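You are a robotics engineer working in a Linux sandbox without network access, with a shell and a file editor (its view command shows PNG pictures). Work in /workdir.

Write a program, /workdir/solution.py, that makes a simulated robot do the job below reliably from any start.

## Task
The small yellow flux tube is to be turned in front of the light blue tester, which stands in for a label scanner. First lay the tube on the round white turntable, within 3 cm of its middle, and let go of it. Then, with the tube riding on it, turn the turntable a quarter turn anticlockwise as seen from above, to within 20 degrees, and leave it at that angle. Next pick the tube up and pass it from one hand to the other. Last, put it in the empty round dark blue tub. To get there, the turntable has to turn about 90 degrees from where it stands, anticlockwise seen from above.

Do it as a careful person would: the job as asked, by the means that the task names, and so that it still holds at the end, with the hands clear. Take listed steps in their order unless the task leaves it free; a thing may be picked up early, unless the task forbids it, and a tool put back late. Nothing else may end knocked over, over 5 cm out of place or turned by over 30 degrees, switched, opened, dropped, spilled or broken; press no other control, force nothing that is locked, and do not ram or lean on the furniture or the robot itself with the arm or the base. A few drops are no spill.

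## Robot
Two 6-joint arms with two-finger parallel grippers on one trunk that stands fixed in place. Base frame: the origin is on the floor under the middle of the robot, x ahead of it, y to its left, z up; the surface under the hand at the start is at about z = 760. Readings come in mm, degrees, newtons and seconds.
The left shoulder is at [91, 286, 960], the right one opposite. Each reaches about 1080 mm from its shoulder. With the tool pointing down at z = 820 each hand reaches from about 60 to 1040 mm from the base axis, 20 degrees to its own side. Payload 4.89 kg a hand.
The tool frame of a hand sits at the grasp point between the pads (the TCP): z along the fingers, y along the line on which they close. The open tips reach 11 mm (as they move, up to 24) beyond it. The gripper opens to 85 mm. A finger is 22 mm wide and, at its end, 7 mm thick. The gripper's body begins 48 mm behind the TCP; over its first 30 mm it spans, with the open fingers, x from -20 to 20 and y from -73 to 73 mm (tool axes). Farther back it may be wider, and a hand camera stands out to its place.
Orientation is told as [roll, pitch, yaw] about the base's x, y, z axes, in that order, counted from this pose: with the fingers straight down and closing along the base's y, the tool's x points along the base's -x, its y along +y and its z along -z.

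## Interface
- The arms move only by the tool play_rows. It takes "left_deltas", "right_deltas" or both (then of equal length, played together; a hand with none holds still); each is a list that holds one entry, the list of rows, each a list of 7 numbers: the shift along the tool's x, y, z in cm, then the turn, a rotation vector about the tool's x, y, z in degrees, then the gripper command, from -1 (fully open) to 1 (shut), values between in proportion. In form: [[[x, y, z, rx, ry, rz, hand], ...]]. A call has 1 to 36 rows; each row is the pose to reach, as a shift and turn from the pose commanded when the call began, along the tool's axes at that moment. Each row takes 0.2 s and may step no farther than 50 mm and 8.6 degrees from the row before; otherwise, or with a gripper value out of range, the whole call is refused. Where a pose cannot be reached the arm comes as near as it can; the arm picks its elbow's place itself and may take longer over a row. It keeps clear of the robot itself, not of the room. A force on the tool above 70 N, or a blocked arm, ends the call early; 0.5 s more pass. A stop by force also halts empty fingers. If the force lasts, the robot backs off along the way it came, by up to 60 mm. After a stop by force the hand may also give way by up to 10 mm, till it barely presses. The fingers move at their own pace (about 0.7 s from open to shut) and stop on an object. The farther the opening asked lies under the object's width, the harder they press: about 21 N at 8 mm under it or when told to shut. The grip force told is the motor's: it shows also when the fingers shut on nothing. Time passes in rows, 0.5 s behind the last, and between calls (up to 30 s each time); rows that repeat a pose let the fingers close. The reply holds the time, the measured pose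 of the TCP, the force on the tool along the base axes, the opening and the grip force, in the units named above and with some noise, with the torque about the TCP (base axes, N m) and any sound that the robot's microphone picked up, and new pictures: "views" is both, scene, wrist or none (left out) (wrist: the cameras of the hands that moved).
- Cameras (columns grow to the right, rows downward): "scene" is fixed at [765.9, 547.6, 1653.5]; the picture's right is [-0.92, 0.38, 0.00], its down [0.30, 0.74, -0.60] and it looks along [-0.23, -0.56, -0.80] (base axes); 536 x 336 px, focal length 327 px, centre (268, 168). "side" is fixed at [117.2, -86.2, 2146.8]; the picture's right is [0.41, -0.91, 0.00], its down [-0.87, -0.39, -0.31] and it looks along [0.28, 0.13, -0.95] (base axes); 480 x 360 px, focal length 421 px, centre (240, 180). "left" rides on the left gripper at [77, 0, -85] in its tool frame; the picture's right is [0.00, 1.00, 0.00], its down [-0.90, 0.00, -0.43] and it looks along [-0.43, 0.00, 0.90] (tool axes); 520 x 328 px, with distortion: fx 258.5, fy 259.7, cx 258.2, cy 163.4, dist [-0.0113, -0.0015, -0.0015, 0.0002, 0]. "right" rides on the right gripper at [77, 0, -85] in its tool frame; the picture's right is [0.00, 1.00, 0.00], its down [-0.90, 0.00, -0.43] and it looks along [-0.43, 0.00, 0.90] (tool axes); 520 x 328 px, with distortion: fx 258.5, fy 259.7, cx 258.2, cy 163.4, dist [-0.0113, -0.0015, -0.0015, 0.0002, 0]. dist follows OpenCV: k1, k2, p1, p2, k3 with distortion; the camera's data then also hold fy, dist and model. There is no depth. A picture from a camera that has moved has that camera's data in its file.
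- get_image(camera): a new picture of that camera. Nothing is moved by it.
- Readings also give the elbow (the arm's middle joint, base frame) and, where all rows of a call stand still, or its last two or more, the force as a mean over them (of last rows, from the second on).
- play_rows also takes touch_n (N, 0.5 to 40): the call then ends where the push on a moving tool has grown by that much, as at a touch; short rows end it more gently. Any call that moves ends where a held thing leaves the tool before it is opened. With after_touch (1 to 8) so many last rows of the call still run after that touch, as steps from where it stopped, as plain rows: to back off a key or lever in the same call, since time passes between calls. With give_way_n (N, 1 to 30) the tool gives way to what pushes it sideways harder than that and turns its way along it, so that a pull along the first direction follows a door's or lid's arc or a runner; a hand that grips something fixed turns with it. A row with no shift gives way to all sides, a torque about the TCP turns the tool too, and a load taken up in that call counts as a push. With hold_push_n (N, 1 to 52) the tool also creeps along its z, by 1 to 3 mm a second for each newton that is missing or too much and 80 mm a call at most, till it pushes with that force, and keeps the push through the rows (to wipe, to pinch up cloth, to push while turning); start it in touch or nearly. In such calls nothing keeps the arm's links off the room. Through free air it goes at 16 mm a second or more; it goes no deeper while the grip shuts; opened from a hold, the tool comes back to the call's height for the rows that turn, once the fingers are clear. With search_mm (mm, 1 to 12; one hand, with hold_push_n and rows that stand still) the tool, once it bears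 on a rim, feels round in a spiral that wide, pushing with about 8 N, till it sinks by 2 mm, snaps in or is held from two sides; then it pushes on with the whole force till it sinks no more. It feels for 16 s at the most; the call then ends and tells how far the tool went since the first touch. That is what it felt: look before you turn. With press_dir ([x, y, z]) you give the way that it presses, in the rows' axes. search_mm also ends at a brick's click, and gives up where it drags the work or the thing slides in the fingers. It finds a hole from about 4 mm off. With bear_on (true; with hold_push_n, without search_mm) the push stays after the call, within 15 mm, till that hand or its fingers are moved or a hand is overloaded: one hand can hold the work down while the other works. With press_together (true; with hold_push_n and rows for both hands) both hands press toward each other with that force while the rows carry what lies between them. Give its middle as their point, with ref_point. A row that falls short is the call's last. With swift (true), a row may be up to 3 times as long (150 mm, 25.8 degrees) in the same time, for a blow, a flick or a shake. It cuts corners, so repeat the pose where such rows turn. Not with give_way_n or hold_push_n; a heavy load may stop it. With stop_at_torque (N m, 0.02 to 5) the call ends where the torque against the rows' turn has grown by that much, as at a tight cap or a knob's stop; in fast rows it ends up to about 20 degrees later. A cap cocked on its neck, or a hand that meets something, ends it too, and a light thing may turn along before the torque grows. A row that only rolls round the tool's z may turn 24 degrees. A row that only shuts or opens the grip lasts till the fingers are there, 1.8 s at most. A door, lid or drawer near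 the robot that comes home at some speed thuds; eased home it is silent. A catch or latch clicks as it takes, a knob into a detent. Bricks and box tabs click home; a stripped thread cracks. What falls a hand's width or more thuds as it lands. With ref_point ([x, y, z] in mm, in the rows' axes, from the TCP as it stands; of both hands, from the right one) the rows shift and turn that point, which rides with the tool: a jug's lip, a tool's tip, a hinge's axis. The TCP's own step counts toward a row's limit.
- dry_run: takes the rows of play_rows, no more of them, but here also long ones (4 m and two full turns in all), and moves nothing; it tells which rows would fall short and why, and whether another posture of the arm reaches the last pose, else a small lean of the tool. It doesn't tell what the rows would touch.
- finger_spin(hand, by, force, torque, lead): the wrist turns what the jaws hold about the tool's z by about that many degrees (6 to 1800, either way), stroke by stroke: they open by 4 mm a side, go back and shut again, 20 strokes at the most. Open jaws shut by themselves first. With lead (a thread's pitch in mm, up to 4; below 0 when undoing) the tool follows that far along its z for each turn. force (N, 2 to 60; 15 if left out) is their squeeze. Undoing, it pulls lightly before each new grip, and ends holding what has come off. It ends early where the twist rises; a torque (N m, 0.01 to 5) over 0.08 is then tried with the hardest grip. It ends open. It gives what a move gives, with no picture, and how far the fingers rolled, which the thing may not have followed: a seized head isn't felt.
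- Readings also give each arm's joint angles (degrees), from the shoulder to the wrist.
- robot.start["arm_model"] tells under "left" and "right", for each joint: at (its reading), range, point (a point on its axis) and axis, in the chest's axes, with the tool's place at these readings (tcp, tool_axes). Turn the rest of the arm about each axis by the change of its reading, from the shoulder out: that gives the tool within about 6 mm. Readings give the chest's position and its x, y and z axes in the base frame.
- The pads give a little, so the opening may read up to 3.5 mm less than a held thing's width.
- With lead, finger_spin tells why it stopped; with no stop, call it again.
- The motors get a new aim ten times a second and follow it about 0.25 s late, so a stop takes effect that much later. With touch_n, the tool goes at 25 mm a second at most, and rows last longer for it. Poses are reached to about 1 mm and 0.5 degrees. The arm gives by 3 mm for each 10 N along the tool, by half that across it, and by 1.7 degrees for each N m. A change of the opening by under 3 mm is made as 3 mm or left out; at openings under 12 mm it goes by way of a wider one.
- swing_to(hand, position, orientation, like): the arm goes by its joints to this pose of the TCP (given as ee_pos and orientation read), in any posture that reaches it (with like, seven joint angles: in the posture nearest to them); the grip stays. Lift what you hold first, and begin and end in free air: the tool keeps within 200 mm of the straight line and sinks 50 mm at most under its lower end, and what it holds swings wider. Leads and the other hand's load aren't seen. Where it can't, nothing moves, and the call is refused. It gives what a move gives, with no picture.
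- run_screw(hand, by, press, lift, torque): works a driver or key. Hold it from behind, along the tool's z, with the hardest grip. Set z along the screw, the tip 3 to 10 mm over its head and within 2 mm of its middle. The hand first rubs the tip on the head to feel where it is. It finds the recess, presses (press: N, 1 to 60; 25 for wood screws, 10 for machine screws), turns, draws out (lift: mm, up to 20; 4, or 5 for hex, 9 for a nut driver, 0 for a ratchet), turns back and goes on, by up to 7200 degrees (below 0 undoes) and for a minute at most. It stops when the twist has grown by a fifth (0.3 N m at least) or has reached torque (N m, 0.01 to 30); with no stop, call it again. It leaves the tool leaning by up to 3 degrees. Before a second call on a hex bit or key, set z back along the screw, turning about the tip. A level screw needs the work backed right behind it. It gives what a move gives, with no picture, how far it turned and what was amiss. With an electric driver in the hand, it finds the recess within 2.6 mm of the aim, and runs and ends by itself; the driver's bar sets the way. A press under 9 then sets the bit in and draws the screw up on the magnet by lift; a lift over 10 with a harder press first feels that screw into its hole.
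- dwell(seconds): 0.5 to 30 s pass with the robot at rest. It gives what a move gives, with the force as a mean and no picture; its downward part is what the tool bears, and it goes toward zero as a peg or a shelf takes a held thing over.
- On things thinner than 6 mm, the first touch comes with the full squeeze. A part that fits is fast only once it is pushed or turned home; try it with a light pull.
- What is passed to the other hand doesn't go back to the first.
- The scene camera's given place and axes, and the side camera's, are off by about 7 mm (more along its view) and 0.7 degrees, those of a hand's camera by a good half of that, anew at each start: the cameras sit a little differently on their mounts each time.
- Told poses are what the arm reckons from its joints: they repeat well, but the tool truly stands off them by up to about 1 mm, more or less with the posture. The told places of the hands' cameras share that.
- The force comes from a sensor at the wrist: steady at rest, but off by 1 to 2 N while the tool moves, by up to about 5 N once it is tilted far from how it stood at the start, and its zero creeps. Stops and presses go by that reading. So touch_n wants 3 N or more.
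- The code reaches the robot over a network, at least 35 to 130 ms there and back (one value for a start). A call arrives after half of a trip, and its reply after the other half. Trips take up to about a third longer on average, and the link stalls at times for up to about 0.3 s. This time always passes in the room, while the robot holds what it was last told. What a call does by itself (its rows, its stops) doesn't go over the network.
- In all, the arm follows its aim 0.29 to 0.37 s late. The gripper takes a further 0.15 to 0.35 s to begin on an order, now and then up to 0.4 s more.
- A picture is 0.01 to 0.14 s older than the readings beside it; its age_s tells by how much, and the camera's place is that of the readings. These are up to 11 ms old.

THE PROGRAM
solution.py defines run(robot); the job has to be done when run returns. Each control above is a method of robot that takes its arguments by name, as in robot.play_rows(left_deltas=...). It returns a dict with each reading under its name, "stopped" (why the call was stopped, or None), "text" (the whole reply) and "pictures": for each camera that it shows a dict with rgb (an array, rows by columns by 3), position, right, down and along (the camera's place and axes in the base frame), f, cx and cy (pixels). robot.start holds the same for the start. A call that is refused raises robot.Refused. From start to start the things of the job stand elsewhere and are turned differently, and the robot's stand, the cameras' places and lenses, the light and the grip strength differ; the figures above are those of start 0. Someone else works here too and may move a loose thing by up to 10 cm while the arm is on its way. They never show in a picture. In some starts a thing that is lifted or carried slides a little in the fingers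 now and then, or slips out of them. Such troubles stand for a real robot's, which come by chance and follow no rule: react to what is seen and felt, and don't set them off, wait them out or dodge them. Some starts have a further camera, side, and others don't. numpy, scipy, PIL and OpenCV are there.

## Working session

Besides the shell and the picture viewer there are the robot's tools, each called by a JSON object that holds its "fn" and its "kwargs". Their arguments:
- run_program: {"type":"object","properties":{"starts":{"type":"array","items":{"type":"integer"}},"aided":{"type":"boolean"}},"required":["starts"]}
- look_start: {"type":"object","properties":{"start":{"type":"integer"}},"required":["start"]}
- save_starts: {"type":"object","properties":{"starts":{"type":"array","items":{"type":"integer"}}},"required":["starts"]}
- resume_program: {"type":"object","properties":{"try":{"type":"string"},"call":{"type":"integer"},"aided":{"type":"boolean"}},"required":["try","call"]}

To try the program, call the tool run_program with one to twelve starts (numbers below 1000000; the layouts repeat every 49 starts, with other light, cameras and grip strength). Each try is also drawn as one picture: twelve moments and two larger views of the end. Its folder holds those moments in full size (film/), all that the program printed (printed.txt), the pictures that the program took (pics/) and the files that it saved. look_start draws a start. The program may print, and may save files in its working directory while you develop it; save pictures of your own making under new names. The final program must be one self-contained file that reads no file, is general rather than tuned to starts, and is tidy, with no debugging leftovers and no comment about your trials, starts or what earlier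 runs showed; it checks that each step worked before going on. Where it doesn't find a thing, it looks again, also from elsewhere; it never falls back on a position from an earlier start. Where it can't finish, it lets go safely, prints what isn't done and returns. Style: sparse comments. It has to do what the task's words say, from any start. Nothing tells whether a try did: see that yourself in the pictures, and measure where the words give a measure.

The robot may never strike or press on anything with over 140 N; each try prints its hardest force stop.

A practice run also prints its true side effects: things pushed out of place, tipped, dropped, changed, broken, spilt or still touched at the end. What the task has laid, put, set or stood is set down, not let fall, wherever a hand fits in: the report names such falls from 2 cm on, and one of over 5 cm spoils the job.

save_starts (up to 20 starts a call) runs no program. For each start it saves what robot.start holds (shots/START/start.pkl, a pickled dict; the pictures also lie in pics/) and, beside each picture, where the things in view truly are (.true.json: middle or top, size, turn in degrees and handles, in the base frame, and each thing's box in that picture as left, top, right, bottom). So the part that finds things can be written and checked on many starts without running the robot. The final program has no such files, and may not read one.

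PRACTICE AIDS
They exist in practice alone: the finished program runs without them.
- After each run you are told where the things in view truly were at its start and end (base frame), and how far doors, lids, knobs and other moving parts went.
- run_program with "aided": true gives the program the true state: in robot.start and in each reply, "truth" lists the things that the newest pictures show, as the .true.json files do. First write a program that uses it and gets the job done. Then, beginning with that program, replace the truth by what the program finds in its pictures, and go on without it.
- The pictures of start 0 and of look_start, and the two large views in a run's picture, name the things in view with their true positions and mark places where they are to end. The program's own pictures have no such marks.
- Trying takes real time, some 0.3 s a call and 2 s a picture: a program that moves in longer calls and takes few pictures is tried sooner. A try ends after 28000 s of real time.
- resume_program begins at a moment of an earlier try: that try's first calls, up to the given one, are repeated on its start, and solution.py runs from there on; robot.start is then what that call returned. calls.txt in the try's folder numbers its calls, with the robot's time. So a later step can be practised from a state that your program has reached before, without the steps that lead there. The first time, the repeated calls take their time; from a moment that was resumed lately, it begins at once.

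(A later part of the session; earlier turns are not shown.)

```bash
cd /workdir && cat build.sh && wc -l src/*.py && cat src/a_head.py src/b_vision.py
```

```text
#!/bin/sh
cd /workdir; cat src/a_head.py src/b_vision.py src/c_arm.py src/d_job.py > solution.py
for f in "$@"; do cat dev/$f.py >> solution.py; done
python3 -c "import ast;ast.parse(open('solution.py').read())" && wc -l solution.py
  115 src/a_head.py
  173 src/b_vision.py
  109 src/c_arm.py
  350 src/d_job.py
  747 total
"""Lay the flux tube on the turntable, turn it a quarter, pass the tube on and put it in the tub."""
import itertools

import cv2
import numpy as np
from scipy.ndimage import map_coordinates
from scipy.optimize import least_squares
from scipy.spatial.transform import Rotation

# Lengths are in mm, angles in degrees, places in the base frame.
BENCH_Z = 760.0
WORK_X, WORK_Y = (180.0, 1120.0), (-500.0, 700.0)
FACE_R, PLATE_R, PLATE_THICK, STAND_R, STAND_HEIGHT = 97.5, 100.0, 22.0, 80.0, 152.0
TUB_R, TUB_HEIGHT, TUB_FLOOR = 48.0, 85.0, 3.0
TUBE_HALF = 7.0
LEVEL = (0.01, 0.01, 0.01)
UP = np.array([0.0, 0.0, 1.0])


class Trouble(Exception):
    pass


def rot(axis, angle):
    return Rotation.from_euler(axis, angle, degrees=True).as_matrix()


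def turned_by(vector):
    return Rotation.from_rotvec(vector, degrees=True).as_matrix()


def turn_of(axes):
    return Rotation.from_matrix(axes).as_rotvec(degrees=True)


def heading(angle):
    return np.array([np.cos(np.radians(angle)), np.sin(np.radians(angle)), 0.0])


def bearing(vector):
    return float(np.degrees(np.arctan2(vector[1], vector[0])))


def wrap(angle):
    return (angle + 180.0) % 360.0 - 180.0


def flat_distance(a, b):
    return np.linalg.norm((np.asarray(a) - b)[..., :2], axis=-1)


def in_reach(place):
    return WORK_X[0] < place[0] < WORK_X[1] and WORK_Y[0] < place[1] < WORK_Y[1]


def downward(yaw, pitch=0.0, roll=0.0):
    return rot("xyz", [roll, pitch, yaw]) @ np.diag([-1.0, 1.0, -1.0])


class Pose:
    def __init__(self, place, axes=np.eye(3)):
        self.place, self.axes = np.array(place, float), axes

    def __mul__(self, other):
        return Pose(self.place + self.axes @ other.place, self.axes @ other.axes)

    def inverse(self):
        return Pose(-self.axes.T @ self.place, self.axes.T)

    def moved(self, shift):
        return Pose(self.place + shift, self.axes)

    def back(self, distance):
        return self.moved(-distance * self.axes[:, 2])

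    def at_height(self, z):
        return self.moved((z - self.place[2]) * UP)

    def points(self, local):
        return self.place + np.asarray(local, float) @ self.axes.T

    def direction(self):
        return bearing(self.axes[:, 0])

    def gap(self, other):
        return np.linalg.norm(self.place - other.place), np.linalg.norm(turn_of(self.axes.T @ other.axes))


def ring(count):
    return np.array([heading(a) for a in np.arange(count) * 360 / count])


def loft(sections):
    return np.vstack([ring(16)[:, [2, 0, 1]] * [0, w, h] + [x, 0, z] for x, z, w, h in sections])


# The tube's frame: x toward the cap, y across its width. Sections: x, z, half width, half height.
BODY = loft([(-33.0, -6.0, 10.7, 0.7), (-22.0, -2.5, 10.4, 4.5), (12.0, 0.0, 8.3, 7.0), (17.0, 0.0, 4.5, 4.5)])
CAP = loft([(17.0, 0.0, 6.6, 6.6), (33.0, 0.0, 5.7, 5.7)])
TUBE = np.vstack([BODY, CAP])
PLATE = FACE_R * ring(90)
TUB = np.vstack([TUB_R * ring(45), TUB_R * ring(45) + TUB_HEIGHT * UP])


def corners(x, y, z):
    return np.array(list(itertools.product(x, (-y, y), z)), float)


# The hand in its tool frame, opened to OPEN: fingertips; knuckles; linkage, camera and wrist.
OPEN = 40.0
PAD = np.array([0.0, 0.0, 17.0])
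TIPS = corners((-11, 11), OPEN / 2 + 7, (21.6,))
KNUCKLES = corners((-14, 14), OPEN / 2 + 32, (-28,))
HAND = np.vstack([corners((-20, 20), 68, (-50, -85)), corners((55, 100), 22, (-68, -115))]
                 + [45 * ring(12) - z * UP for z in (90, 130, 170, 210)])


class View:
    """A picture with its camera, which stands off its told place by shift."""

    def __init__(self, picture, shift=np.zeros(3)):
        self.rgb = cv2.GaussianBlur(np.asarray(picture["rgb"], np.float32), (0, 0), 0.6)
        self.size, self.f = self.rgb.shape[1::-1], picture["f"]
        self.matrix = np.array([[self.f, 0, picture["cx"]], [0, picture.get("fy", self.f), picture["cy"]], [0, 0, 1]])
        self.dist = np.array(picture.get("dist", np.zeros(5)), float)
        self.eye = np.array(picture["position"], float) + shift
        self.axes = np.array([picture[k] for k in ("right", "down", "along")], float)

    def pixels(self, points):
        local = (np.atleast_2d(points) - self.eye) @ self.axes.T
        local = np.c_[np.clip(local[:, :2] / np.maximum(local[:, 2:], 1), -2, 2), np.ones(len(local))]
        return cv2.projectPoints(local, np.zeros(3), np.zeros(3), self.matrix, self.dist)[0][:, 0]

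    def on_level(self, pixels, z):
        plain = cv2.undistortPoints(np.array(pixels, float).reshape(-1, 1, 2), self.matrix, self.dist)[:, 0]
        rays = np.c_[plain, np.ones(len(plain))] @ self.axes
        return self.eye + rays * ((z - self.eye[2]) / np.minimum(rays[:, 2:], -0.05))

    def shows(self, pixels):
        return np.all((pixels > 1) & (pixels < np.subtract(self.size, 2)), axis=-1)

    def yellow(self):
        r, g, b = cv2.split(self.rgb)
        chroma = np.minimum(r, g) - b
        return (chroma > 0.25 * np.maximum(r, g) + 3) & (np.abs(r - g) < 0.42 * chroma + 2)

    def blue(self):
        r, g, b = cv2.split(cv2.GaussianBlur(self.rgb, (0, 0), 0.8))
        return (b - np.maximum(g, 0.9 * r) > 0.17 * b + 1.5) & (g - r < 0.5 * (b - r))

    def edges(self, mask, pixels, normals, reach):
        """Where the region of the mask ends along each normal, and whether it does end there."""
        t = np.arange(-reach - 2.5, reach + 2.6, 0.5)
        line = pixels[:, None] + normals[:, None] * t[:, None]
        at = [line[..., 1], line[..., 0]]
        colour = np.stack([map_coordinates(c, at, order=1, mode="nearest") for c in cv2.split(self.rgb)], -1)
        inside = map_coordinates(mask.astype(np.float32), at, order=1, mode="nearest")
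        step = np.linalg.norm(colour[:, 6:-4] - colour[:, 4:-6], axis=-1)
        gate = (inside[:, 1:-9] > 0.5) & (inside[:, 10:] < 0.5) & self.shows(line[:, 5:-5])
        score = step * gate * np.exp(-0.5 * (t[5:-5] / reach) ** 2)
        return line[np.arange(len(line)), score.argmax(1) + 5], score.max(1) > 1.5


def blobs(mask, least):
    count, labels, stats, _ = cv2.connectedComponentsWithStats(mask.astype(np.uint8))
    for i in range(1, count):
        if stats[i, cv2.CC_STAT_AREA] >= least:
            yield labels == i


def outline(view, pose, part, others):
    """Points of a part's outline that the other parts leave free, with their pixels and outward normals."""
    pixels = view.pixels(pose.points(part))
    corner = cv2.convexHull(pixels.astype(np.float32), returnPoints=False)[:, 0]
    corner = np.r_[corner, corner[0]]
    sides = np.diff(pixels[corner], axis=0)
    run = np.r_[0, np.cumsum(np.linalg.norm(sides, axis=1))]
    at = np.linspace(0, run[-1], len(part), endpoint=False)
    local = np.stack([np.interp(at, run, part[corner, k]) for k in range(3)], 1)
    side = sides[np.searchsorted(run, at, side="right") - 1]
    normals = np.c_[side[:, 1], -side[:, 0]] / np.linalg.norm(side, axis=1, keepdims=True)
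    pixels = view.pixels(pose.points(local))
    free = np.ones(len(local), bool)
    for other in others:
        hull = cv2.convexHull(view.pixels(pose.points(other)).astype(np.float32))
        free &= np.array([cv2.pointPolygonTest(hull, tuple(p), True) < -2 for p in pixels])
    return local, pixels, normals, free


def fit(view, parts, masks, guess, leeway, reaches):
    """Fit a shape to its edges. leeway: how far it may be off the guess, along and about its own axes.

    Returns the pose and, for each part, the share of its outline that is seen where it belongs."""
    def pose_of(d):
        return guess * Pose(d[:3], turned_by(d[3:]))

    def misses(d):
        return [((view.pixels(pose_of(d).points(x)) - at) * n).sum(1) * found for x, at, n, found, _ in marks]

    def residuals(d):
        miss = np.concatenate(misses(d)) / max(0.6, 0.25 * span)
        return np.r_[0.5 * np.sign(miss) * np.sqrt(np.log1p(miss ** 2)), d / leeway]

    scale = view.f / np.linalg.norm(guess.place - view.eye)
    d = np.zeros(6)
    for reach in reaches:
        span, marks = max(2, round(reach * scale)), []
        for part, mask in zip(parts, masks):
            local, pixels, normals, free = outline(view, pose_of(d), part, [p for p in parts if p is not part])
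            at, found = view.edges(mask, pixels, normals, span)
            marks.append((local, at, normals, found & free, max(free.sum(), 1)))
        d = least_squares(residuals, d, method="lm", max_nfev=60).x
    near = max(1.3, 0.6 * reaches[-1] * scale)
    return pose_of(d), [(m[3] & (np.abs(e) < near)).sum() / m[4] for m, e in zip(marks, misses(d))]


def tube_masks(view, pose):
    """Body and cap pixels; before a dark ground, burnt-out pixels count as either."""
    pixels = view.pixels(pose.points(TUBE))
    margin = 0.3 * np.ptp(pixels, axis=0).max() + 3
    low, high = np.clip([pixels.min(0) - margin, pixels.max(0) + margin], 0, np.subtract(view.size, 1)).astype(int)
    around = np.s_[low[1]:high[1] + 1, low[0]:high[0] + 1]
    r, g, b = cv2.split(view.rgb)
    burnt = (np.minimum(r, g) > 215) & (np.median(view.rgb[around].min(2)) < 140)
    pink = (r - g) / (r + 10) * (b < g + 0.4 * (r - g))
    least = max(0.1, np.median(pink[around]) + 0.08, min(0.6 * np.percentile(pink[around], 99), 0.18))
    return view.yellow() | burnt, (pink > least) | burnt


def fit_tube(view, guess, leeway):
    pose, (body, cap) = fit(view, (BODY, CAP), tube_masks(view, guess), guess, np.array(leeway), (7, 4, 2, 1))
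    return pose, (2 * body + cap) / 3


def tube_guesses(view, z):
    """Yellow patches that would have about the size of the tube's body if they lay at this height."""
    for blob in blobs(view.yellow(), 10):
        points = view.on_level(np.argwhere(blob)[:, ::-1], z)
        spread, axes = np.linalg.eigh(np.cov(points[:, :2].T))
        width, length = np.sqrt(12 * np.maximum(spread, 0))
        if 25 < length < 80 and 5 < width < 42 and in_reach(points.mean(0)):
            yield points.mean(0), bearing(axes[:, 1]), np.hypot(np.log(length / 48), 0.5 * np.log(width / 20))


def tubes_in(view, surface):
    """Yields each (pose, score) of a tube that may lie on a surface of about this height."""
    for middle, angle, _ in sorted(tube_guesses(view, surface + TUBE_HALF), key=lambda g: g[2])[:3]:
        guesses = [Pose(middle + 10 * heading(a), rot("z", a)) for a in (angle, angle + 180)]
        yield max((fit_tube(view, g, [10, 10, 8, 8, 2, 15]) for g in guesses), key=lambda f: f[1])


def round_guesses(view, tone, radius, levels):
    """Places where, on each of these levels, the tone falls off outward across a circle of this radius."""
    step = 5
    x, y = np.meshgrid(np.arange(*WORK_X, step), np.arange(*WORK_Y, step))
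    offset = np.arange(-int(1.3 * radius / step), int(1.3 * radius / step) + 1) * step / radius
    out = np.hypot(*np.meshgrid(offset, offset)) - 1
    kernel = -np.sign(out) * (np.abs(out) < 0.3) / np.maximum(out + 1, 0.5)
    match = 0
    for z in levels:
        pixels = view.pixels(np.c_[x.ravel(), y.ravel(), np.full(x.size, z)]).reshape(*x.shape, 2)
        level = cv2.remap(tone.astype(np.float32), pixels.astype(np.float32), None, cv2.INTER_LINEAR)
        match = match + cv2.filter2D(level, -1, kernel / kernel[kernel > 0].sum()) / len(levels)
    peaks = (match == cv2.dilate(match, np.ones((11, 11)))) & (match > 0.08)
    return [Pose([x[peaks][i], y[peaks][i], levels[0]]) for i in np.argsort(-match[peaks])[:3]]


def plates_in(view):
    """Yields each (pose, score) of a level white disc; its size in the picture gives its height."""
    white = view.rgb.min(2)
    for guess in round_guesses(view, white / 255, FACE_R, [BENCH_Z + STAND_HEIGHT]):
        face = np.percentile(map_coordinates(white, view.pixels(guess.points(0.7 * PLATE)).T[::-1], order=0), 70)
        if face > 100:
            pose, (share,) = fit(view, [PLATE], [white > 0.6 * face], guess, [20, 20, 20, *LEVEL], (25, 12, 5, 2.5))
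            yield pose, share


def tubs_in(view):
    """Yields each (pose of its foot, score) of a dark blue tub on the bench."""
    blue, rim = view.blue(), BENCH_Z + TUB_HEIGHT
    for guess in round_guesses(view, blue, TUB_R, [rim]) + round_guesses(view, blue, TUB_R, [rim, BENCH_Z]):
        pose, (share,) = fit(view, [TUB], [blue], guess.at_height(BENCH_Z), [20, 20, 4, *LEVEL], (20, 10, 5, 2))
        yield pose, share


def best(found, least):
    pose, score = max(found, key=lambda f: f[1], default=(None, 0))
    return pose if score >= least else None
```

```bash
cd /workdir && cat src/c_arm.py src/d_job.py
```

```text
class Arm:
    def __init__(self, robot, readings, name, rest):
        self.robot, self.readings, self.name = robot, readings, name
        self.rest = Pose(rest, downward(0))
        self.asked = 85.0
        self.camera_shift = np.zeros(3)
        self.held = None  # the tube's pose in the tool frame

    @property
    def pose(self):
        roll, pitch, yaw = self.readings[f"{self.name}_orientation"]
        return Pose(self.readings[f"{self.name}_ee_pos"], downward(yaw, pitch, roll))

    @property
    def opening(self):
        return self.readings[f"{self.name}_opening"]

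    def grips_tube(self):
        return 2.5 < self.opening < 27 and self.readings[f"{self.name}_grip_force"] > 5

    def check_grip(self):
        if self.held is not None and not self.grips_tube():
            self.held = None
            raise Trouble(f"the tube slipped out of the {self.name} hand")

    def play(self, poses, **options):
        """Returns why the arm stopped early, if it did."""
        for first in range(0, len(poses), 36):
            steps = [self.pose.inverse() * pose for pose in poses[first:first + 36]]
            rows = [np.r_[s.place / 10, turn_of(s.axes), 1 - self.asked / 42.5].tolist() for s in steps]
            self.readings.update(self.robot.play_rows(**{f"{self.name}_deltas": [rows]}, **options))
            stopped = self.readings["stopped"]
            if stopped and self.held is not None:
                self.readings.update(self.robot.dwell(seconds=0.5))
            self.check_grip()
            if stopped:
                return stopped
        return None

    def path(self, goal, step, eased):
        """Turns are counted from the upright hand, so that the wrist never passes through a half turn."""
        start, upright = self.pose, downward(0)
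        a, b = turn_of(start.axes @ upright), turn_of(goal.axes @ upright)
        rows = max(start.gap(goal)[0] / step, np.linalg.norm(b - a) / 8, 1) * (1.5 if eased else 1)
        t = np.linspace(0, 1, int(np.ceil(rows)) + 1)[1:]
        t = np.r_[t * t * (3 - 2 * t) if eased else t, 1]
        return [Pose(start.place + k * (goal.place - start.place), turned_by(a + k * (b - a)) @ upright) for k in t]

    def move(self, goal, step=45.0):
        for _ in range(2):
            stopped = self.play(self.path(goal, step, True))
            if stopped:
                raise Trouble(f"the {self.name} arm was stopped: {stopped}")
            if np.all(np.array(self.pose.gap(goal)) < (5, 3)):
                return
        raise Trouble(f"the {self.name} arm can't reach {goal.place.round()}")

    def feel(self, goal, step=2.0, force=3.0):
        """Moves slowly; tells whether it touched something on the way."""
        return bool(self.play(self.path(goal, step, False), touch_n=force))

    def creep(self, goal):
        if self.feel(goal, 5.0, 6.0):
            raise Trouble(f"something is in the way of the {self.name} hand")

    def rise(self, z):
        pose = self.pose
        if pose.place[2] < z - 5:
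            self.move(pose.back(min((z - pose.place[2]) / -pose.axes[2, 2], 300)))

    def grip(self, opening):
        self.asked, self.held = opening, None
        self.play([self.pose] * 2)
        if abs(self.opening - opening) > 3 and not self.grips_tube():
            self.readings.update(self.robot.dwell(seconds=0.7))

    def look(self):
        picture = self.robot.get_image(camera=self.name)["pictures"][self.name]
        return View(picture, self.pose.axes @ self.camera_shift)

    def see_held(self, expected):
        """The tube's pose in the tool frame, where it may have slid or swung between the pads; None if unseen."""
        view = self.look()
        found = []
        for swing, slide in itertools.product((0, 30, -30), (0, 8, -8, 16, -16)):
            guess = self.pose * Pose(PAD, rot("y", swing)) * expected.moved(-PAD) * Pose([slide, 0, 0])
            found.append(fit_tube(view, guess, [8, 4, 5, 4, 15, 2]))
            if found[-1][1] > 0.82:
                break
        tube = best(found, 0.55)
        return tube and self.pose.inverse() * tube

    def take_hold(self, expected):
        self.grip(0)
        if not self.grips_tube():
            self.grip(OPEN)
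            raise Trouble(f"the {self.name} hand missed the tube")
        self.held = expected

    def follow_held(self):
        self.held = self.see_held(self.held) or self.held

    def calibrate(self, place):
        """The held tube truly is at this place in the tool frame: the rest is the camera's offset."""
        error = np.clip(place - self.held.place, -12, 12)
        self.camera_shift = self.camera_shift + error
        self.held = self.held.moved(error)


class Job:
    PASS_YAW = -105.0

    def __init__(self, robot):
        self.robot = robot
        readings = dict(robot.start)
        self.giver = Arm(robot, readings, "left", [520, 400, 1100])
        self.taker = Arm(robot, readings, "right", [480, -230, 1100])
        self.fixed_cameras = [name for name in ("scene", "side") if name in robot.start["pictures"]]
        views = [View(picture) for picture in robot.start["pictures"].values()]
        self.plate = best((f for view in views for f in plates_in(view)), 0.5)
        self.tub = best((f for view in views for f in tubs_in(view)), 0.3)
        self.tube = best((f for view in views for f in self.lying_tubes(view)), 0.7)
        self.tried_grasps = []
        self.turned = 0.0
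        self.passed = False

    @property
    def clear_z(self):
        return (self.plate.place[2] if self.plate else BENCH_Z + STAND_HEIGHT) + 85

    def travel(self, arm, goal):
        arm.rise(self.clear_z)
        arm.move(goal)

    def park(self, arm):
        if arm.pose.gap(arm.rest)[0] > 10:
            self.travel(arm, arm.rest)

    def on_plate(self, tube):
        return (self.plate is not None and flat_distance(tube.place, self.plate.place) < PLATE_R
                and tube.place[2] > self.plate.place[2] - 20)

    def lying_tubes(self, view):
        yield from tubes_in(view, BENCH_Z)
        if self.plate:
            yield from (f for f in tubes_in(view, self.plate.place[2]) if self.on_plate(f[0]))

    def viewpoints(self, arm, finder, last, above):
        """Over where the thing was last seen, then over what the fixed cameras show, then all round."""
        if last:
            yield above(last)
        self.park(arm)
        pictures = [self.robot.get_image(camera=name)["pictures"][name] for name in self.fixed_cameras]
        found = [f for picture in pictures for f in finder(View(picture)) if f[1] > 0.45]
        for pose, _ in sorted(found, key=lambda f: -f[1])[:3]:
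            yield above(pose)
        if self.plate:
            for yaw in (-90, 0, 90):
                yield Pose(self.plate.place - 110 * heading(yaw) + 150 * UP, downward(yaw))
        for x, y in ((800, 350), (550, 300), (400, 50), (400, -180), (700, -150), (900, 50)):
            yield Pose([x, y, self.clear_z + 100], downward(0))

    def search(self, arm, what, finder, least, last, above):
        self.park(self.taker if arm is self.giver else self.giver)
        for viewpoint in self.viewpoints(arm, finder, last, above):
            beyond = max(0, 1 - 900 / flat_distance(viewpoint.place, 0))
            self.travel(arm, viewpoint.moved(-beyond * viewpoint.place * [1, 1, 0]))
            found = best(finder(arm.look()), least)
            if found:
                return found
        raise Trouble(f"the {what} can't be found")

    def over_plate(self, yaw, plate=None):
        return Pose((plate or self.plate).place + 90 * UP, downward(yaw))

    def view_plate(self, arm, yaw):
        """Goes over the turntable, also if that has been moved, and returns the picture."""
        for _ in range(3):
            self.travel(arm, self.over_plate(yaw))
            view, before = arm.look(), self.plate
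            self.plate = best(plates_in(view), 0.45) or self.search(
                arm, "turntable", plates_in, 0.45, None, lambda plate: self.over_plate(yaw, plate))
            if self.plate.gap(before)[0] < 20:
                return view
        raise Trouble("the turntable isn't seen at one place")

    def survey(self):
        """Two views of the turntable with the hand turned between them give the hand camera's offset."""
        arm = self.giver
        arm.asked = OPEN
        self.plate = self.search(arm, "turntable", plates_in, 0.45, self.plate, lambda p: self.over_plate(20, p))
        sights = []
        for yaw in (20, -100):
            self.view_plate(arm, yaw)
            sights.append((arm.pose.axes[:2, :2], self.plate.place[:2]))
        (axes_a, a), (axes_b, b) = sights
        shift = np.r_[np.linalg.solve(axes_a - axes_b, b - a), 0]
        if np.linalg.norm(shift) > 18:
            raise Trouble("the turntable isn't seen at one place")
        arm.camera_shift = arm.camera_shift + shift
        self.plate = self.plate.moved(arm.pose.axes @ shift)

    def clearance(self, points):
        posts = [(self.plate, PLATE_R, -PLATE_THICK, 0), (self.plate, STAND_R, -STAND_HEIGHT, 0)]
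        posts += [(self.tub, TUB_R, 0, TUB_HEIGHT)] if self.tub else []
        gaps = []
        for pose, radius, low, high in posts:
            z = points[:, 2] - pose.place[2]
            gaps.append(np.max([flat_distance(points, pose.place) - radius, low - z, z - high], axis=0).min())
        return min(gaps)

    def plan_grasp(self, tube, wishes):
        """The hand's pose, fingertips on the surface, that is nearest to a wish and has room to come in.

        A wish is (cost, place along the tube, yaw from the cap's direction, pitch)."""
        surface = tube.place[2] - TUBE_HALF
        choices = itertools.product(wishes, (0, 15, -15, 30, -30), (0, 10, -10, 20, -20), (0, 25, -25))
        least, chosen = np.inf, None
        for (cost, along, flip, wished), pitch, roll, skew in choices:
            yaw = wrap(tube.direction() + flip + skew)
            cost += abs(pitch - wished) + 2 * abs(roll) + 1.5 * abs(skew) + 0.05 * abs(yaw)
            if cost >= least or abs(yaw) > 150:
                continue
            hand = Pose(tube.points([along, 0, 0]), downward(yaw, pitch, roll)).back(PAD[2])
            hand = hand.moved((surface - hand.points(TIPS)[:, 2].min()) * UP)
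            cost += 10 * max(0, 35 - (hand.points(HAND)[:, 2].min() - surface))
            cost += 60 * sum(np.all(np.array(hand.gap(tried)) < (15, 8)) for tried in self.tried_grasps)
            if not self.on_plate(tube):
                swept = np.vstack([hand.back(d).points(np.vstack([TIPS, KNUCKLES, HAND])) for d in range(0, 200, 12)])
                cost += 12 * max(0, 12 - self.clearance(swept))
            if cost < least:
                least, chosen = cost, hand
        return chosen

    def find_tube(self, arm, wishes):
        def above(tube):
            yaw = bearing(-self.plan_grasp(tube, wishes).axes[:, 0])
            return Pose(tube.place, downward(yaw)).at_height(max(self.clear_z, tube.place[2] + 80))

        arm.asked = OPEN
        self.tube = self.search(arm, "tube", self.lying_tubes, 0.75, self.tube, above)

    def approach(self, arm, wishes):
        """Comes in along the fingers' line until a close look agrees with the plan."""
        for _ in range(5):
            grasp = self.plan_grasp(self.tube, wishes)
            if np.any(np.array(arm.pose.gap(grasp.back(50))) > (20, 10)):
                self.travel(arm, grasp.back(max((self.clear_z - grasp.place[2]) / -grasp.axes[2, 2], 50)))
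            if self.clearance(grasp.back(50).points(HAND)) < 35 and not self.on_plate(self.tube):
                arm.creep(grasp.back(50))
            else:
                arm.move(grasp.back(50), 30)
            seen = best(self.lying_tubes(arm.look()), 0.7)
            if seen is None:
                self.find_tube(arm, wishes)
                continue
            self.tube, planned = seen, grasp
            grasp = self.plan_grasp(seen, wishes)
            if np.all(np.array(grasp.gap(planned)) < (8, 6)):
                return grasp
        raise Trouble("the tube isn't seen at one place")

    def pick(self, arm, wishes):
        grasp = self.approach(arm, wishes)
        self.tried_grasps.append(grasp)
        arm.creep(grasp.back(28))
        if not arm.feel(grasp.back(-15)):
            raise Trouble("the fingers find no surface under the tube")
        surface = arm.pose.points(TIPS)[:, 2].min()
        arm.move(arm.pose.moved(4 * UP))
        arm.take_hold(arm.pose.inverse() * self.tube)
        arm.held = arm.see_held(arm.held)
        if arm.held is None:
            arm.grip(OPEN)
            raise Trouble("the tube isn't seen between the fingers")
        tube = arm.pose * arm.held
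        arm.calibrate(arm.pose.inverse().points(tube.at_height(surface + TUBE_HALF).place) * [1, 0, 1])
        self.tried_grasps.clear()

    def set_on_plate(self, arm, turn_to_come):
        """Lays the tube in the middle, such that after the turn its tail points toward the other hand."""
        tail = bearing(-(downward(0) @ arm.held.axes)[:, 0]) + turn_to_come
        yaw = min(range(-130, 71, 5), key=lambda a: abs(wrap(tail + a - self.PASS_YAW)))
        self.view_plate(arm, yaw)
        arm.follow_held()
        sag = np.degrees(np.arctan(arm.held.axes[2, 0] / arm.held.axes[0, 0]))
        hand = Pose(self.plate.place, downward(yaw, np.clip(sag, -30, 30) if abs(sag) > 10 else 0))
        hand = hand.moved(hand.place - (hand * arm.held).place)
        lowest = np.vstack([(hand * arm.held).points(TUBE), hand.points(TIPS * [1, 0.6, 1])])[:, 2].min()
        hand = hand.moved((self.plate.place[2] - lowest) * UP)
        arm.move(hand.moved(20 * UP), 25)
        if not arm.feel(hand.moved(-15 * UP)):
            raise Trouble("the turntable isn't felt under the tube")
        self.tube = arm.pose * arm.held
        arm.grip(OPEN)

    def tube_on_plate(self):
        view = self.view_plate(self.giver, self.PASS_YAW)
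        tube = best(tubes_in(view, self.plate.place[2]), 0.6)
        if tube is None or not self.on_plate(tube):
            raise Trouble("the tube isn't on the turntable")
        self.tube = tube
        return flat_distance(tube.place, self.plate.place)

    def lay(self):
        arm = self.giver
        if arm.held is None:
            wishes = [(0, 0, 0, 0), (3, 0, 180, 0)]
            self.find_tube(arm, wishes)
            self.pick(arm, wishes)
        self.set_on_plate(arm, 90 - self.turned)
        if self.tube_on_plate() > 20:
            raise Trouble("the tube isn't in the middle of the turntable")

    def drag_plate(self, angle):
        """Shut fingertips press lightly on the plate, clear of the tube, and lead it round."""
        arm = self.giver

        def at(a, height):
            return Pose(self.plate.place + 68 * heading(a) + height * UP, downward(wrap(a - 180)))

        first = 130 - angle / 2
        arm.asked = 0
        arm.move(at(first, 75))
        arm.move(at(first, 42), 25)
        if not arm.feel(at(first, 8)):
            raise Trouble("the turntable isn't felt")
        height = arm.pose.place[2] - self.plate.place[2]
        arc = [at(a, height) for a in np.linspace(first, first + angle, int(abs(angle) / 3.4) + 2)]
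        arm.play(arc[:1] * 3 + arc[:30] + arc[:30][-1:] * 2, hold_push_n=7)
        arm.move(arm.pose.moved(40 * UP), 20)
        arm.asked = OPEN

    def turn(self):
        """The tube that rides on the plate shows how far that has turned."""
        for _ in range(4):
            if abs(90 - self.turned) < 7:
                return
            before = self.tube
            self.drag_plate(90 - self.turned)
            self.tube_on_plate()
            self.turned += wrap(self.tube.direction() - before.direction())
        if abs(90 - self.turned) > 12:
            raise Trouble(f"the turntable stands at {self.turned:.0f} degrees")

    def hand_over(self):
        giver, taker = self.giver, self.taker
        if self.passed:
            return
        if giver.held is None:
            wishes = [(0, 14, 180, 0), (60, 0, 0, 0)]
            self.find_tube(giver, wishes)
            self.pick(giver, wishes)
        self.travel(giver, Pose(self.over_plate(0).place, downward(self.PASS_YAW, -25)))
        giver.follow_held()
        tube = giver.pose * giver.held
        if giver.held.axes[0, 0] < 0.92 or giver.held.place[0] > -9:
            self.set_on_plate(giver, 0)
            raise Trouble("the tube's tail doesn't stand out of the hand")
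        # The tail is taken by its flat faces: held by its edges, it rolls between the pads.
        meeting = (tube * Pose([-10, 0, -2], rot("zyz", [90, 90, -25]))).back(23)
        taker.asked = 34
        self.travel(taker, meeting.back(150))
        taker.move(meeting.back(45), 25)
        giver.check_grip()
        giver.follow_held()
        if (giver.pose * giver.held).gap(tube)[0] > 5:
            raise Trouble("the tube has slid in the hand")
        if taker.feel(meeting, 4, 5):
            raise Trouble("the hands touch")
        giver.check_grip()
        taker.take_hold(taker.pose.inverse() * giver.pose * giver.held)
        self.tube = Pose(tube.place, rot("z", tube.direction())).at_height(self.plate.place[2] + TUBE_HALF)
        giver.grip(OPEN + 5)
        taker.check_grip()
        self.passed = True
        giver.move(giver.pose.moved(30 * UP - 50 * heading(self.PASS_YAW)), 25)

    def in_tub(self):
        arm = self.taker
        self.travel(arm, Pose(self.tub.place + [45, 0, 240], downward(0)))
        view = arm.look()
        self.tub = best(tubs_in(view), 0.3) or self.tub
        floor = self.tub.place[2] + TUB_FLOOR
        return any(flat_distance(place, self.tub.place) < TUB_R for place, _, _ in tube_guesses(view, floor + 10))

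    def over_tub(self, tub, height):
        """Knuckles in the middle of the tub, but shifted so that the tube too goes in."""
        hand = Pose(tub.place, downward(0)).at_height(BENCH_Z + height)
        if self.taker.held is None:
            return hand
        x = (hand * self.taker.held).points(TUBE)[:, 0] - tub.place[0]
        return hand.moved([np.clip(0, 12 - TUB_R - x.min(), TUB_R - 12 - x.max()), 0, 0])

    def put_in_tub(self):
        arm = self.taker
        if arm.held is None:
            if self.tub and self.in_tub():
                return
            wishes = [(0, -15, 180, 30), (5, 14, 0, 30), (10, -15, 0, -30), (15, 14, 180, -30)]
            self.find_tube(arm, wishes)
            self.pick(arm, wishes)
        self.tub = self.search(arm, "tub", tubs_in, 0.33, self.tub, lambda tub: self.over_tub(tub, 230))
        arm.follow_held()
        for _ in range(4):
            arm.move(self.over_tub(self.tub, TUB_HEIGHT + 90), 30)
            seen = best(tubs_in(arm.look()), 0.3)
            if seen is None:
                raise Trouble("the tub has gone from under the hand")
            before, self.tub = self.tub, seen
            if flat_distance(before.place, seen.place) < 5:
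                break
        arm.creep(self.over_tub(self.tub, TUB_HEIGHT + 5))
        arm.feel(self.over_tub(self.tub, TUB_HEIGHT - 20))
        arm.grip(max(arm.opening + 7, 20))
        arm.move(arm.pose.moved(40 * UP), 8)
        if not self.in_tub():
            raise Trouble("the tube isn't in the tub")

    def withdraw(self):
        for arm in (self.taker, self.giver):
            if arm.held is None:
                arm.move(arm.pose.back(60), 20)
                arm.rise(self.clear_z)

    def persist(self, step):
        for tries_left in range(5, -1, -1):
            try:
                return step()
            except Trouble as trouble:
                if not tries_left:
                    raise
                print(f"Trying again: {trouble}.")
                self.withdraw()

    def let_go(self):
        for arm in (self.taker, self.giver):
            if arm.held is not None:
                self.set_on_plate(arm, 0)
            self.park(arm)


def run(robot):
    job = Job(robot)
    steps = [("find the turntable", job.survey), ("lay the tube on it", job.lay), ("turn it a quarter", job.turn),
             ("pass the tube to the other hand", job.hand_over), ("put the tube in the tub", job.put_in_tub)]
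    try:
        while steps:
            job.persist(steps[0][1])
            steps.pop(0)
        print(f"Done: the turntable was turned by {job.turned:.0f} degrees and the tube is in the tub.")
    except (Trouble, robot.Refused) as trouble:
        print(f"Not done: {'; '.join(name for name, _ in steps)} ({trouble}).")
    try:
        job.let_go()
    except (Trouble, robot.Refused) as trouble:
        print(f"The hands aren't back at rest: {trouble}.")
```

```bash
cd /workdir && ls runs | tail -30; cat dev/trace.py; cat dev/sum.py; cat dev/vl.py; python3 dev/sum.py 'runs/012*'
```

```text
004_start1
005_start4
006_start3
007_start10
007_start12
007_start13
007_start2
007_start5
007_start6
007_start7
007_start9
008_start5
009_start4
009_start5
010_start49
010_start50
010_start51
010_start52
010_start53
010_start54
010_start55
010_start56
010_start57
010_start58
010_start59
010_start60
011_start53
012_start53
012_start55


# ---- development trace ----
_out = []
def _f(x):
    if isinstance(x, Pose):
        e = Rotation.from_matrix(x.axes).as_euler('xyz', degrees=True)
        return f"P{x.place.round(1).tolist()}{e.round().astype(int).tolist()}".replace(' ', '')
    if isinstance(x, np.ndarray): return str(x.round(1).tolist())
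    if isinstance(x, float): return f"{x:.2f}"
    if isinstance(x, (Arm, Job, View)): return getattr(x, 'name', '')
    if callable(x) or isinstance(x, list): return ''
    return str(x)[:110]
def _wrap(cls, name, extra=lambda *a: ''):
    fn = getattr(cls, name)
    def w(*a, **k):
        try:
            r = fn(*a, **k)
        except Exception as e:
            _out.append(f"{name} {' '.join(map(_f, a))} !! {e!r}"); raise
        _out.append(f"{name} {' '.join(map(_f, a))} -> {_f(r)} {extra(*a)}")
        return r
    setattr(cls, name, w)
_st = lambda s, *a: f"t={s.readings['time']} at{np.round(s.pose.place,1).tolist()} op={s.opening} g={s.readings[s.name+'_grip_force']} F={s.readings[s.name+'_contact_force']} {(s.readings['stopped'] or '')[:200]}"
for _n in ('move', 'feel', 'grip'): _wrap(Arm, _n, _st)
_wrap(Arm, 'see_held'); _wrap(Arm, 'calibrate', lambda s, *a: _f(s.camera_shift)); _wrap(Arm, 'check_grip') if 0 else None
for _n in ('survey', 'approach', 'tube_on_plate', 'turn', 'in_tub', 'drag_plate'):
    _wrap(Job, _n, lambda s, *a: f"plate={_f(s.plate)} tube={_f(s.tube)} tub={_f(s.tub)} turned={s.turned:.1f} shift={_f(s.giver.camera_shift)}")
_best = best
def best(found, least):
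    found = list(found); r = _best(found, least)
    _out.append(f"  best {[round(float(f[1]),2) for f in found]} least {least} -> {_f(r)}")
    return r
_run = run
class _Spy:
    def __init__(s, r): s._r = r; s.log = []; s.n = 0; s.last = r.start
    def __getattr__(s, k):
        a = getattr(s._r, k)
        if k not in ('play_rows', 'get_image', 'dwell'): return a
        def w(**kw):
            r = a(**kw); s.n += 1
            if k == 'get_image':
                c = kw['camera']; t = r.get('truth')
                _out.append(f"  [pic {len(s.log)} call {s.n}] {c} " + ' '.join(f"{x['name'][-4:]}={x.get('centre')},{x.get('now', x.get('yaw'))},{x.get('tilt','')}" for x in (t or []) if x['name'] in ('yellow flux tube', 'turntable', 'dark blue tub')))
                s.log.append(dict(tag='', cam=c, pic=r['pictures'][c], truth=t, state={q: v for q, v in s.last.items() if q not in ('pictures', 'truth', 'text', 'arm_model')}))
            else:
                s.last = r
                if r['stopped'] and 'as much as was asked' not in r['stopped']: _out.append(f"  [call {s.n}] STOP {r['stopped']}")
                for line in r['text'].split('\n'):
                    if 'sound' in line or 'heard' in line: _out.append(f"  [call {s.n}] {line}")
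            return r
        return w
def run(robot):
    import pickle, traceback
    spy = _Spy(robot)
    try: _run(spy)
    except Exception: print(traceback.format_exc())
    open('out.txt', 'w').write('\n'.join(_out)); pickle.dump(spy.log, open('log.pkl', 'wb'))
import sys,glob,re,numpy as np
P=lambda s:[np.array(eval(x)) for x in re.findall(r'P(\[[^\]]*\])',s)]
for r in sorted(sum((glob.glob(a) for a in sys.argv[1:]),[]),key=lambda r:(r[:8],int(r.split('start')[1]))):
    L=open(r+'/out.txt').read().split('\n'); o=[]
    t0=P(L[2]); tub0=P(L[1]); marg={}
    for l in L[3:]:
        if l.startswith('  best'):
            sc=eval(re.search(r'\[.*?\]',l)[0]); k=re.search(r'least (\S+)',l)[1]
            marg[k]=min(marg.get(k,1),max(sc,default=0))
        elif l.startswith('approach') and t0:
            d=np.linalg.norm((P(l.split('tube=')[1])[0]-t0[0])[:2]); t0=None; o.append(f'mv{d:.0f}')
        elif l.startswith('see_held'):
            p=P(l); e=re.findall(r'\]\[(.*?)\]',l)
            if len(p)<2: o.append('UNSEEN')
            elif np.abs(p[1]-p[0]).max()>4 or abs(eval(e[0])[1]-eval(e[1])[1])>8: o.append(f'{l[9]}{(p[1]-p[0]).round().astype(int).tolist()}p{eval(e[1])[1]-eval(e[0])[1]}'.replace(' ',''))
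        elif l.startswith('feel right') and 'P[' in l and P(l)[0][2]<835: o.append('tub'+re.search(r'-> (.)',l)[1]+re.search(r'at\[.*?, .*?, (.*?)\]',l)[1])
        elif l.startswith('grip right 2'): o.append(re.search(r'op=\S+',l)[0])
        elif l.startswith('in_tub') and tub0: o.append(f"tubmv{np.linalg.norm((P(l.split('tub=')[1])[0]-tub0[0])[:2]):.0f}")
        elif l.startswith('drag_plate'): o.append('drag'+l.split()[1][:-3])
        elif 'STOP' in l or 'sound' in l or '!!' in l: o.append(l.strip()[:100])
    print(r[5:],' '.join(o),'|',' '.join(f'{k}:{v}' for k,v in marg.items()))
import pickle,sys,numpy as np,cv2
log=pickle.load(open(sys.argv[1]+'/log.pkl','rb'))
idx=[int(a) for a in sys.argv[2:]] or range(len(log))
ims=[]
for i in idx:
    im=log[i]['pic']['rgb'][:,:,::-1].copy(); cv2.putText(im,f"{i} {log[i]['tag']}",(5,20),0,0.6,(0,255,255),2); ims.append(im)
H=max(i.shape[0] for i in ims);W=max(i.shape[1] for i in ims);n=3
out=np.zeros((H*((len(ims)+n-1)//n),W*n,3),np.uint8)
for k,i in enumerate(ims): out[k//n*H:k//n*H+i.shape[0],k%n*W:k%n*W+i.shape[1]]=i
cv2.imwrite('dev/v.png',out)
012_start53 mv84 drag90 r[7,2,6]p1 tubT833.4 op=20.5 tubmv23 | 0.45:0.76 0.75:1 0.7:1 0.55:0.9 0.6:1 0.33:0.57 0.3:0.53
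012_start55 mv2 drag90 tubT828.9 op=20.1 tubmv2 | 0.45:0.77 0.75:1 0.7:1 0.55:0.83 0.6:0.99 0.33:0.63 0.3:0.59
```

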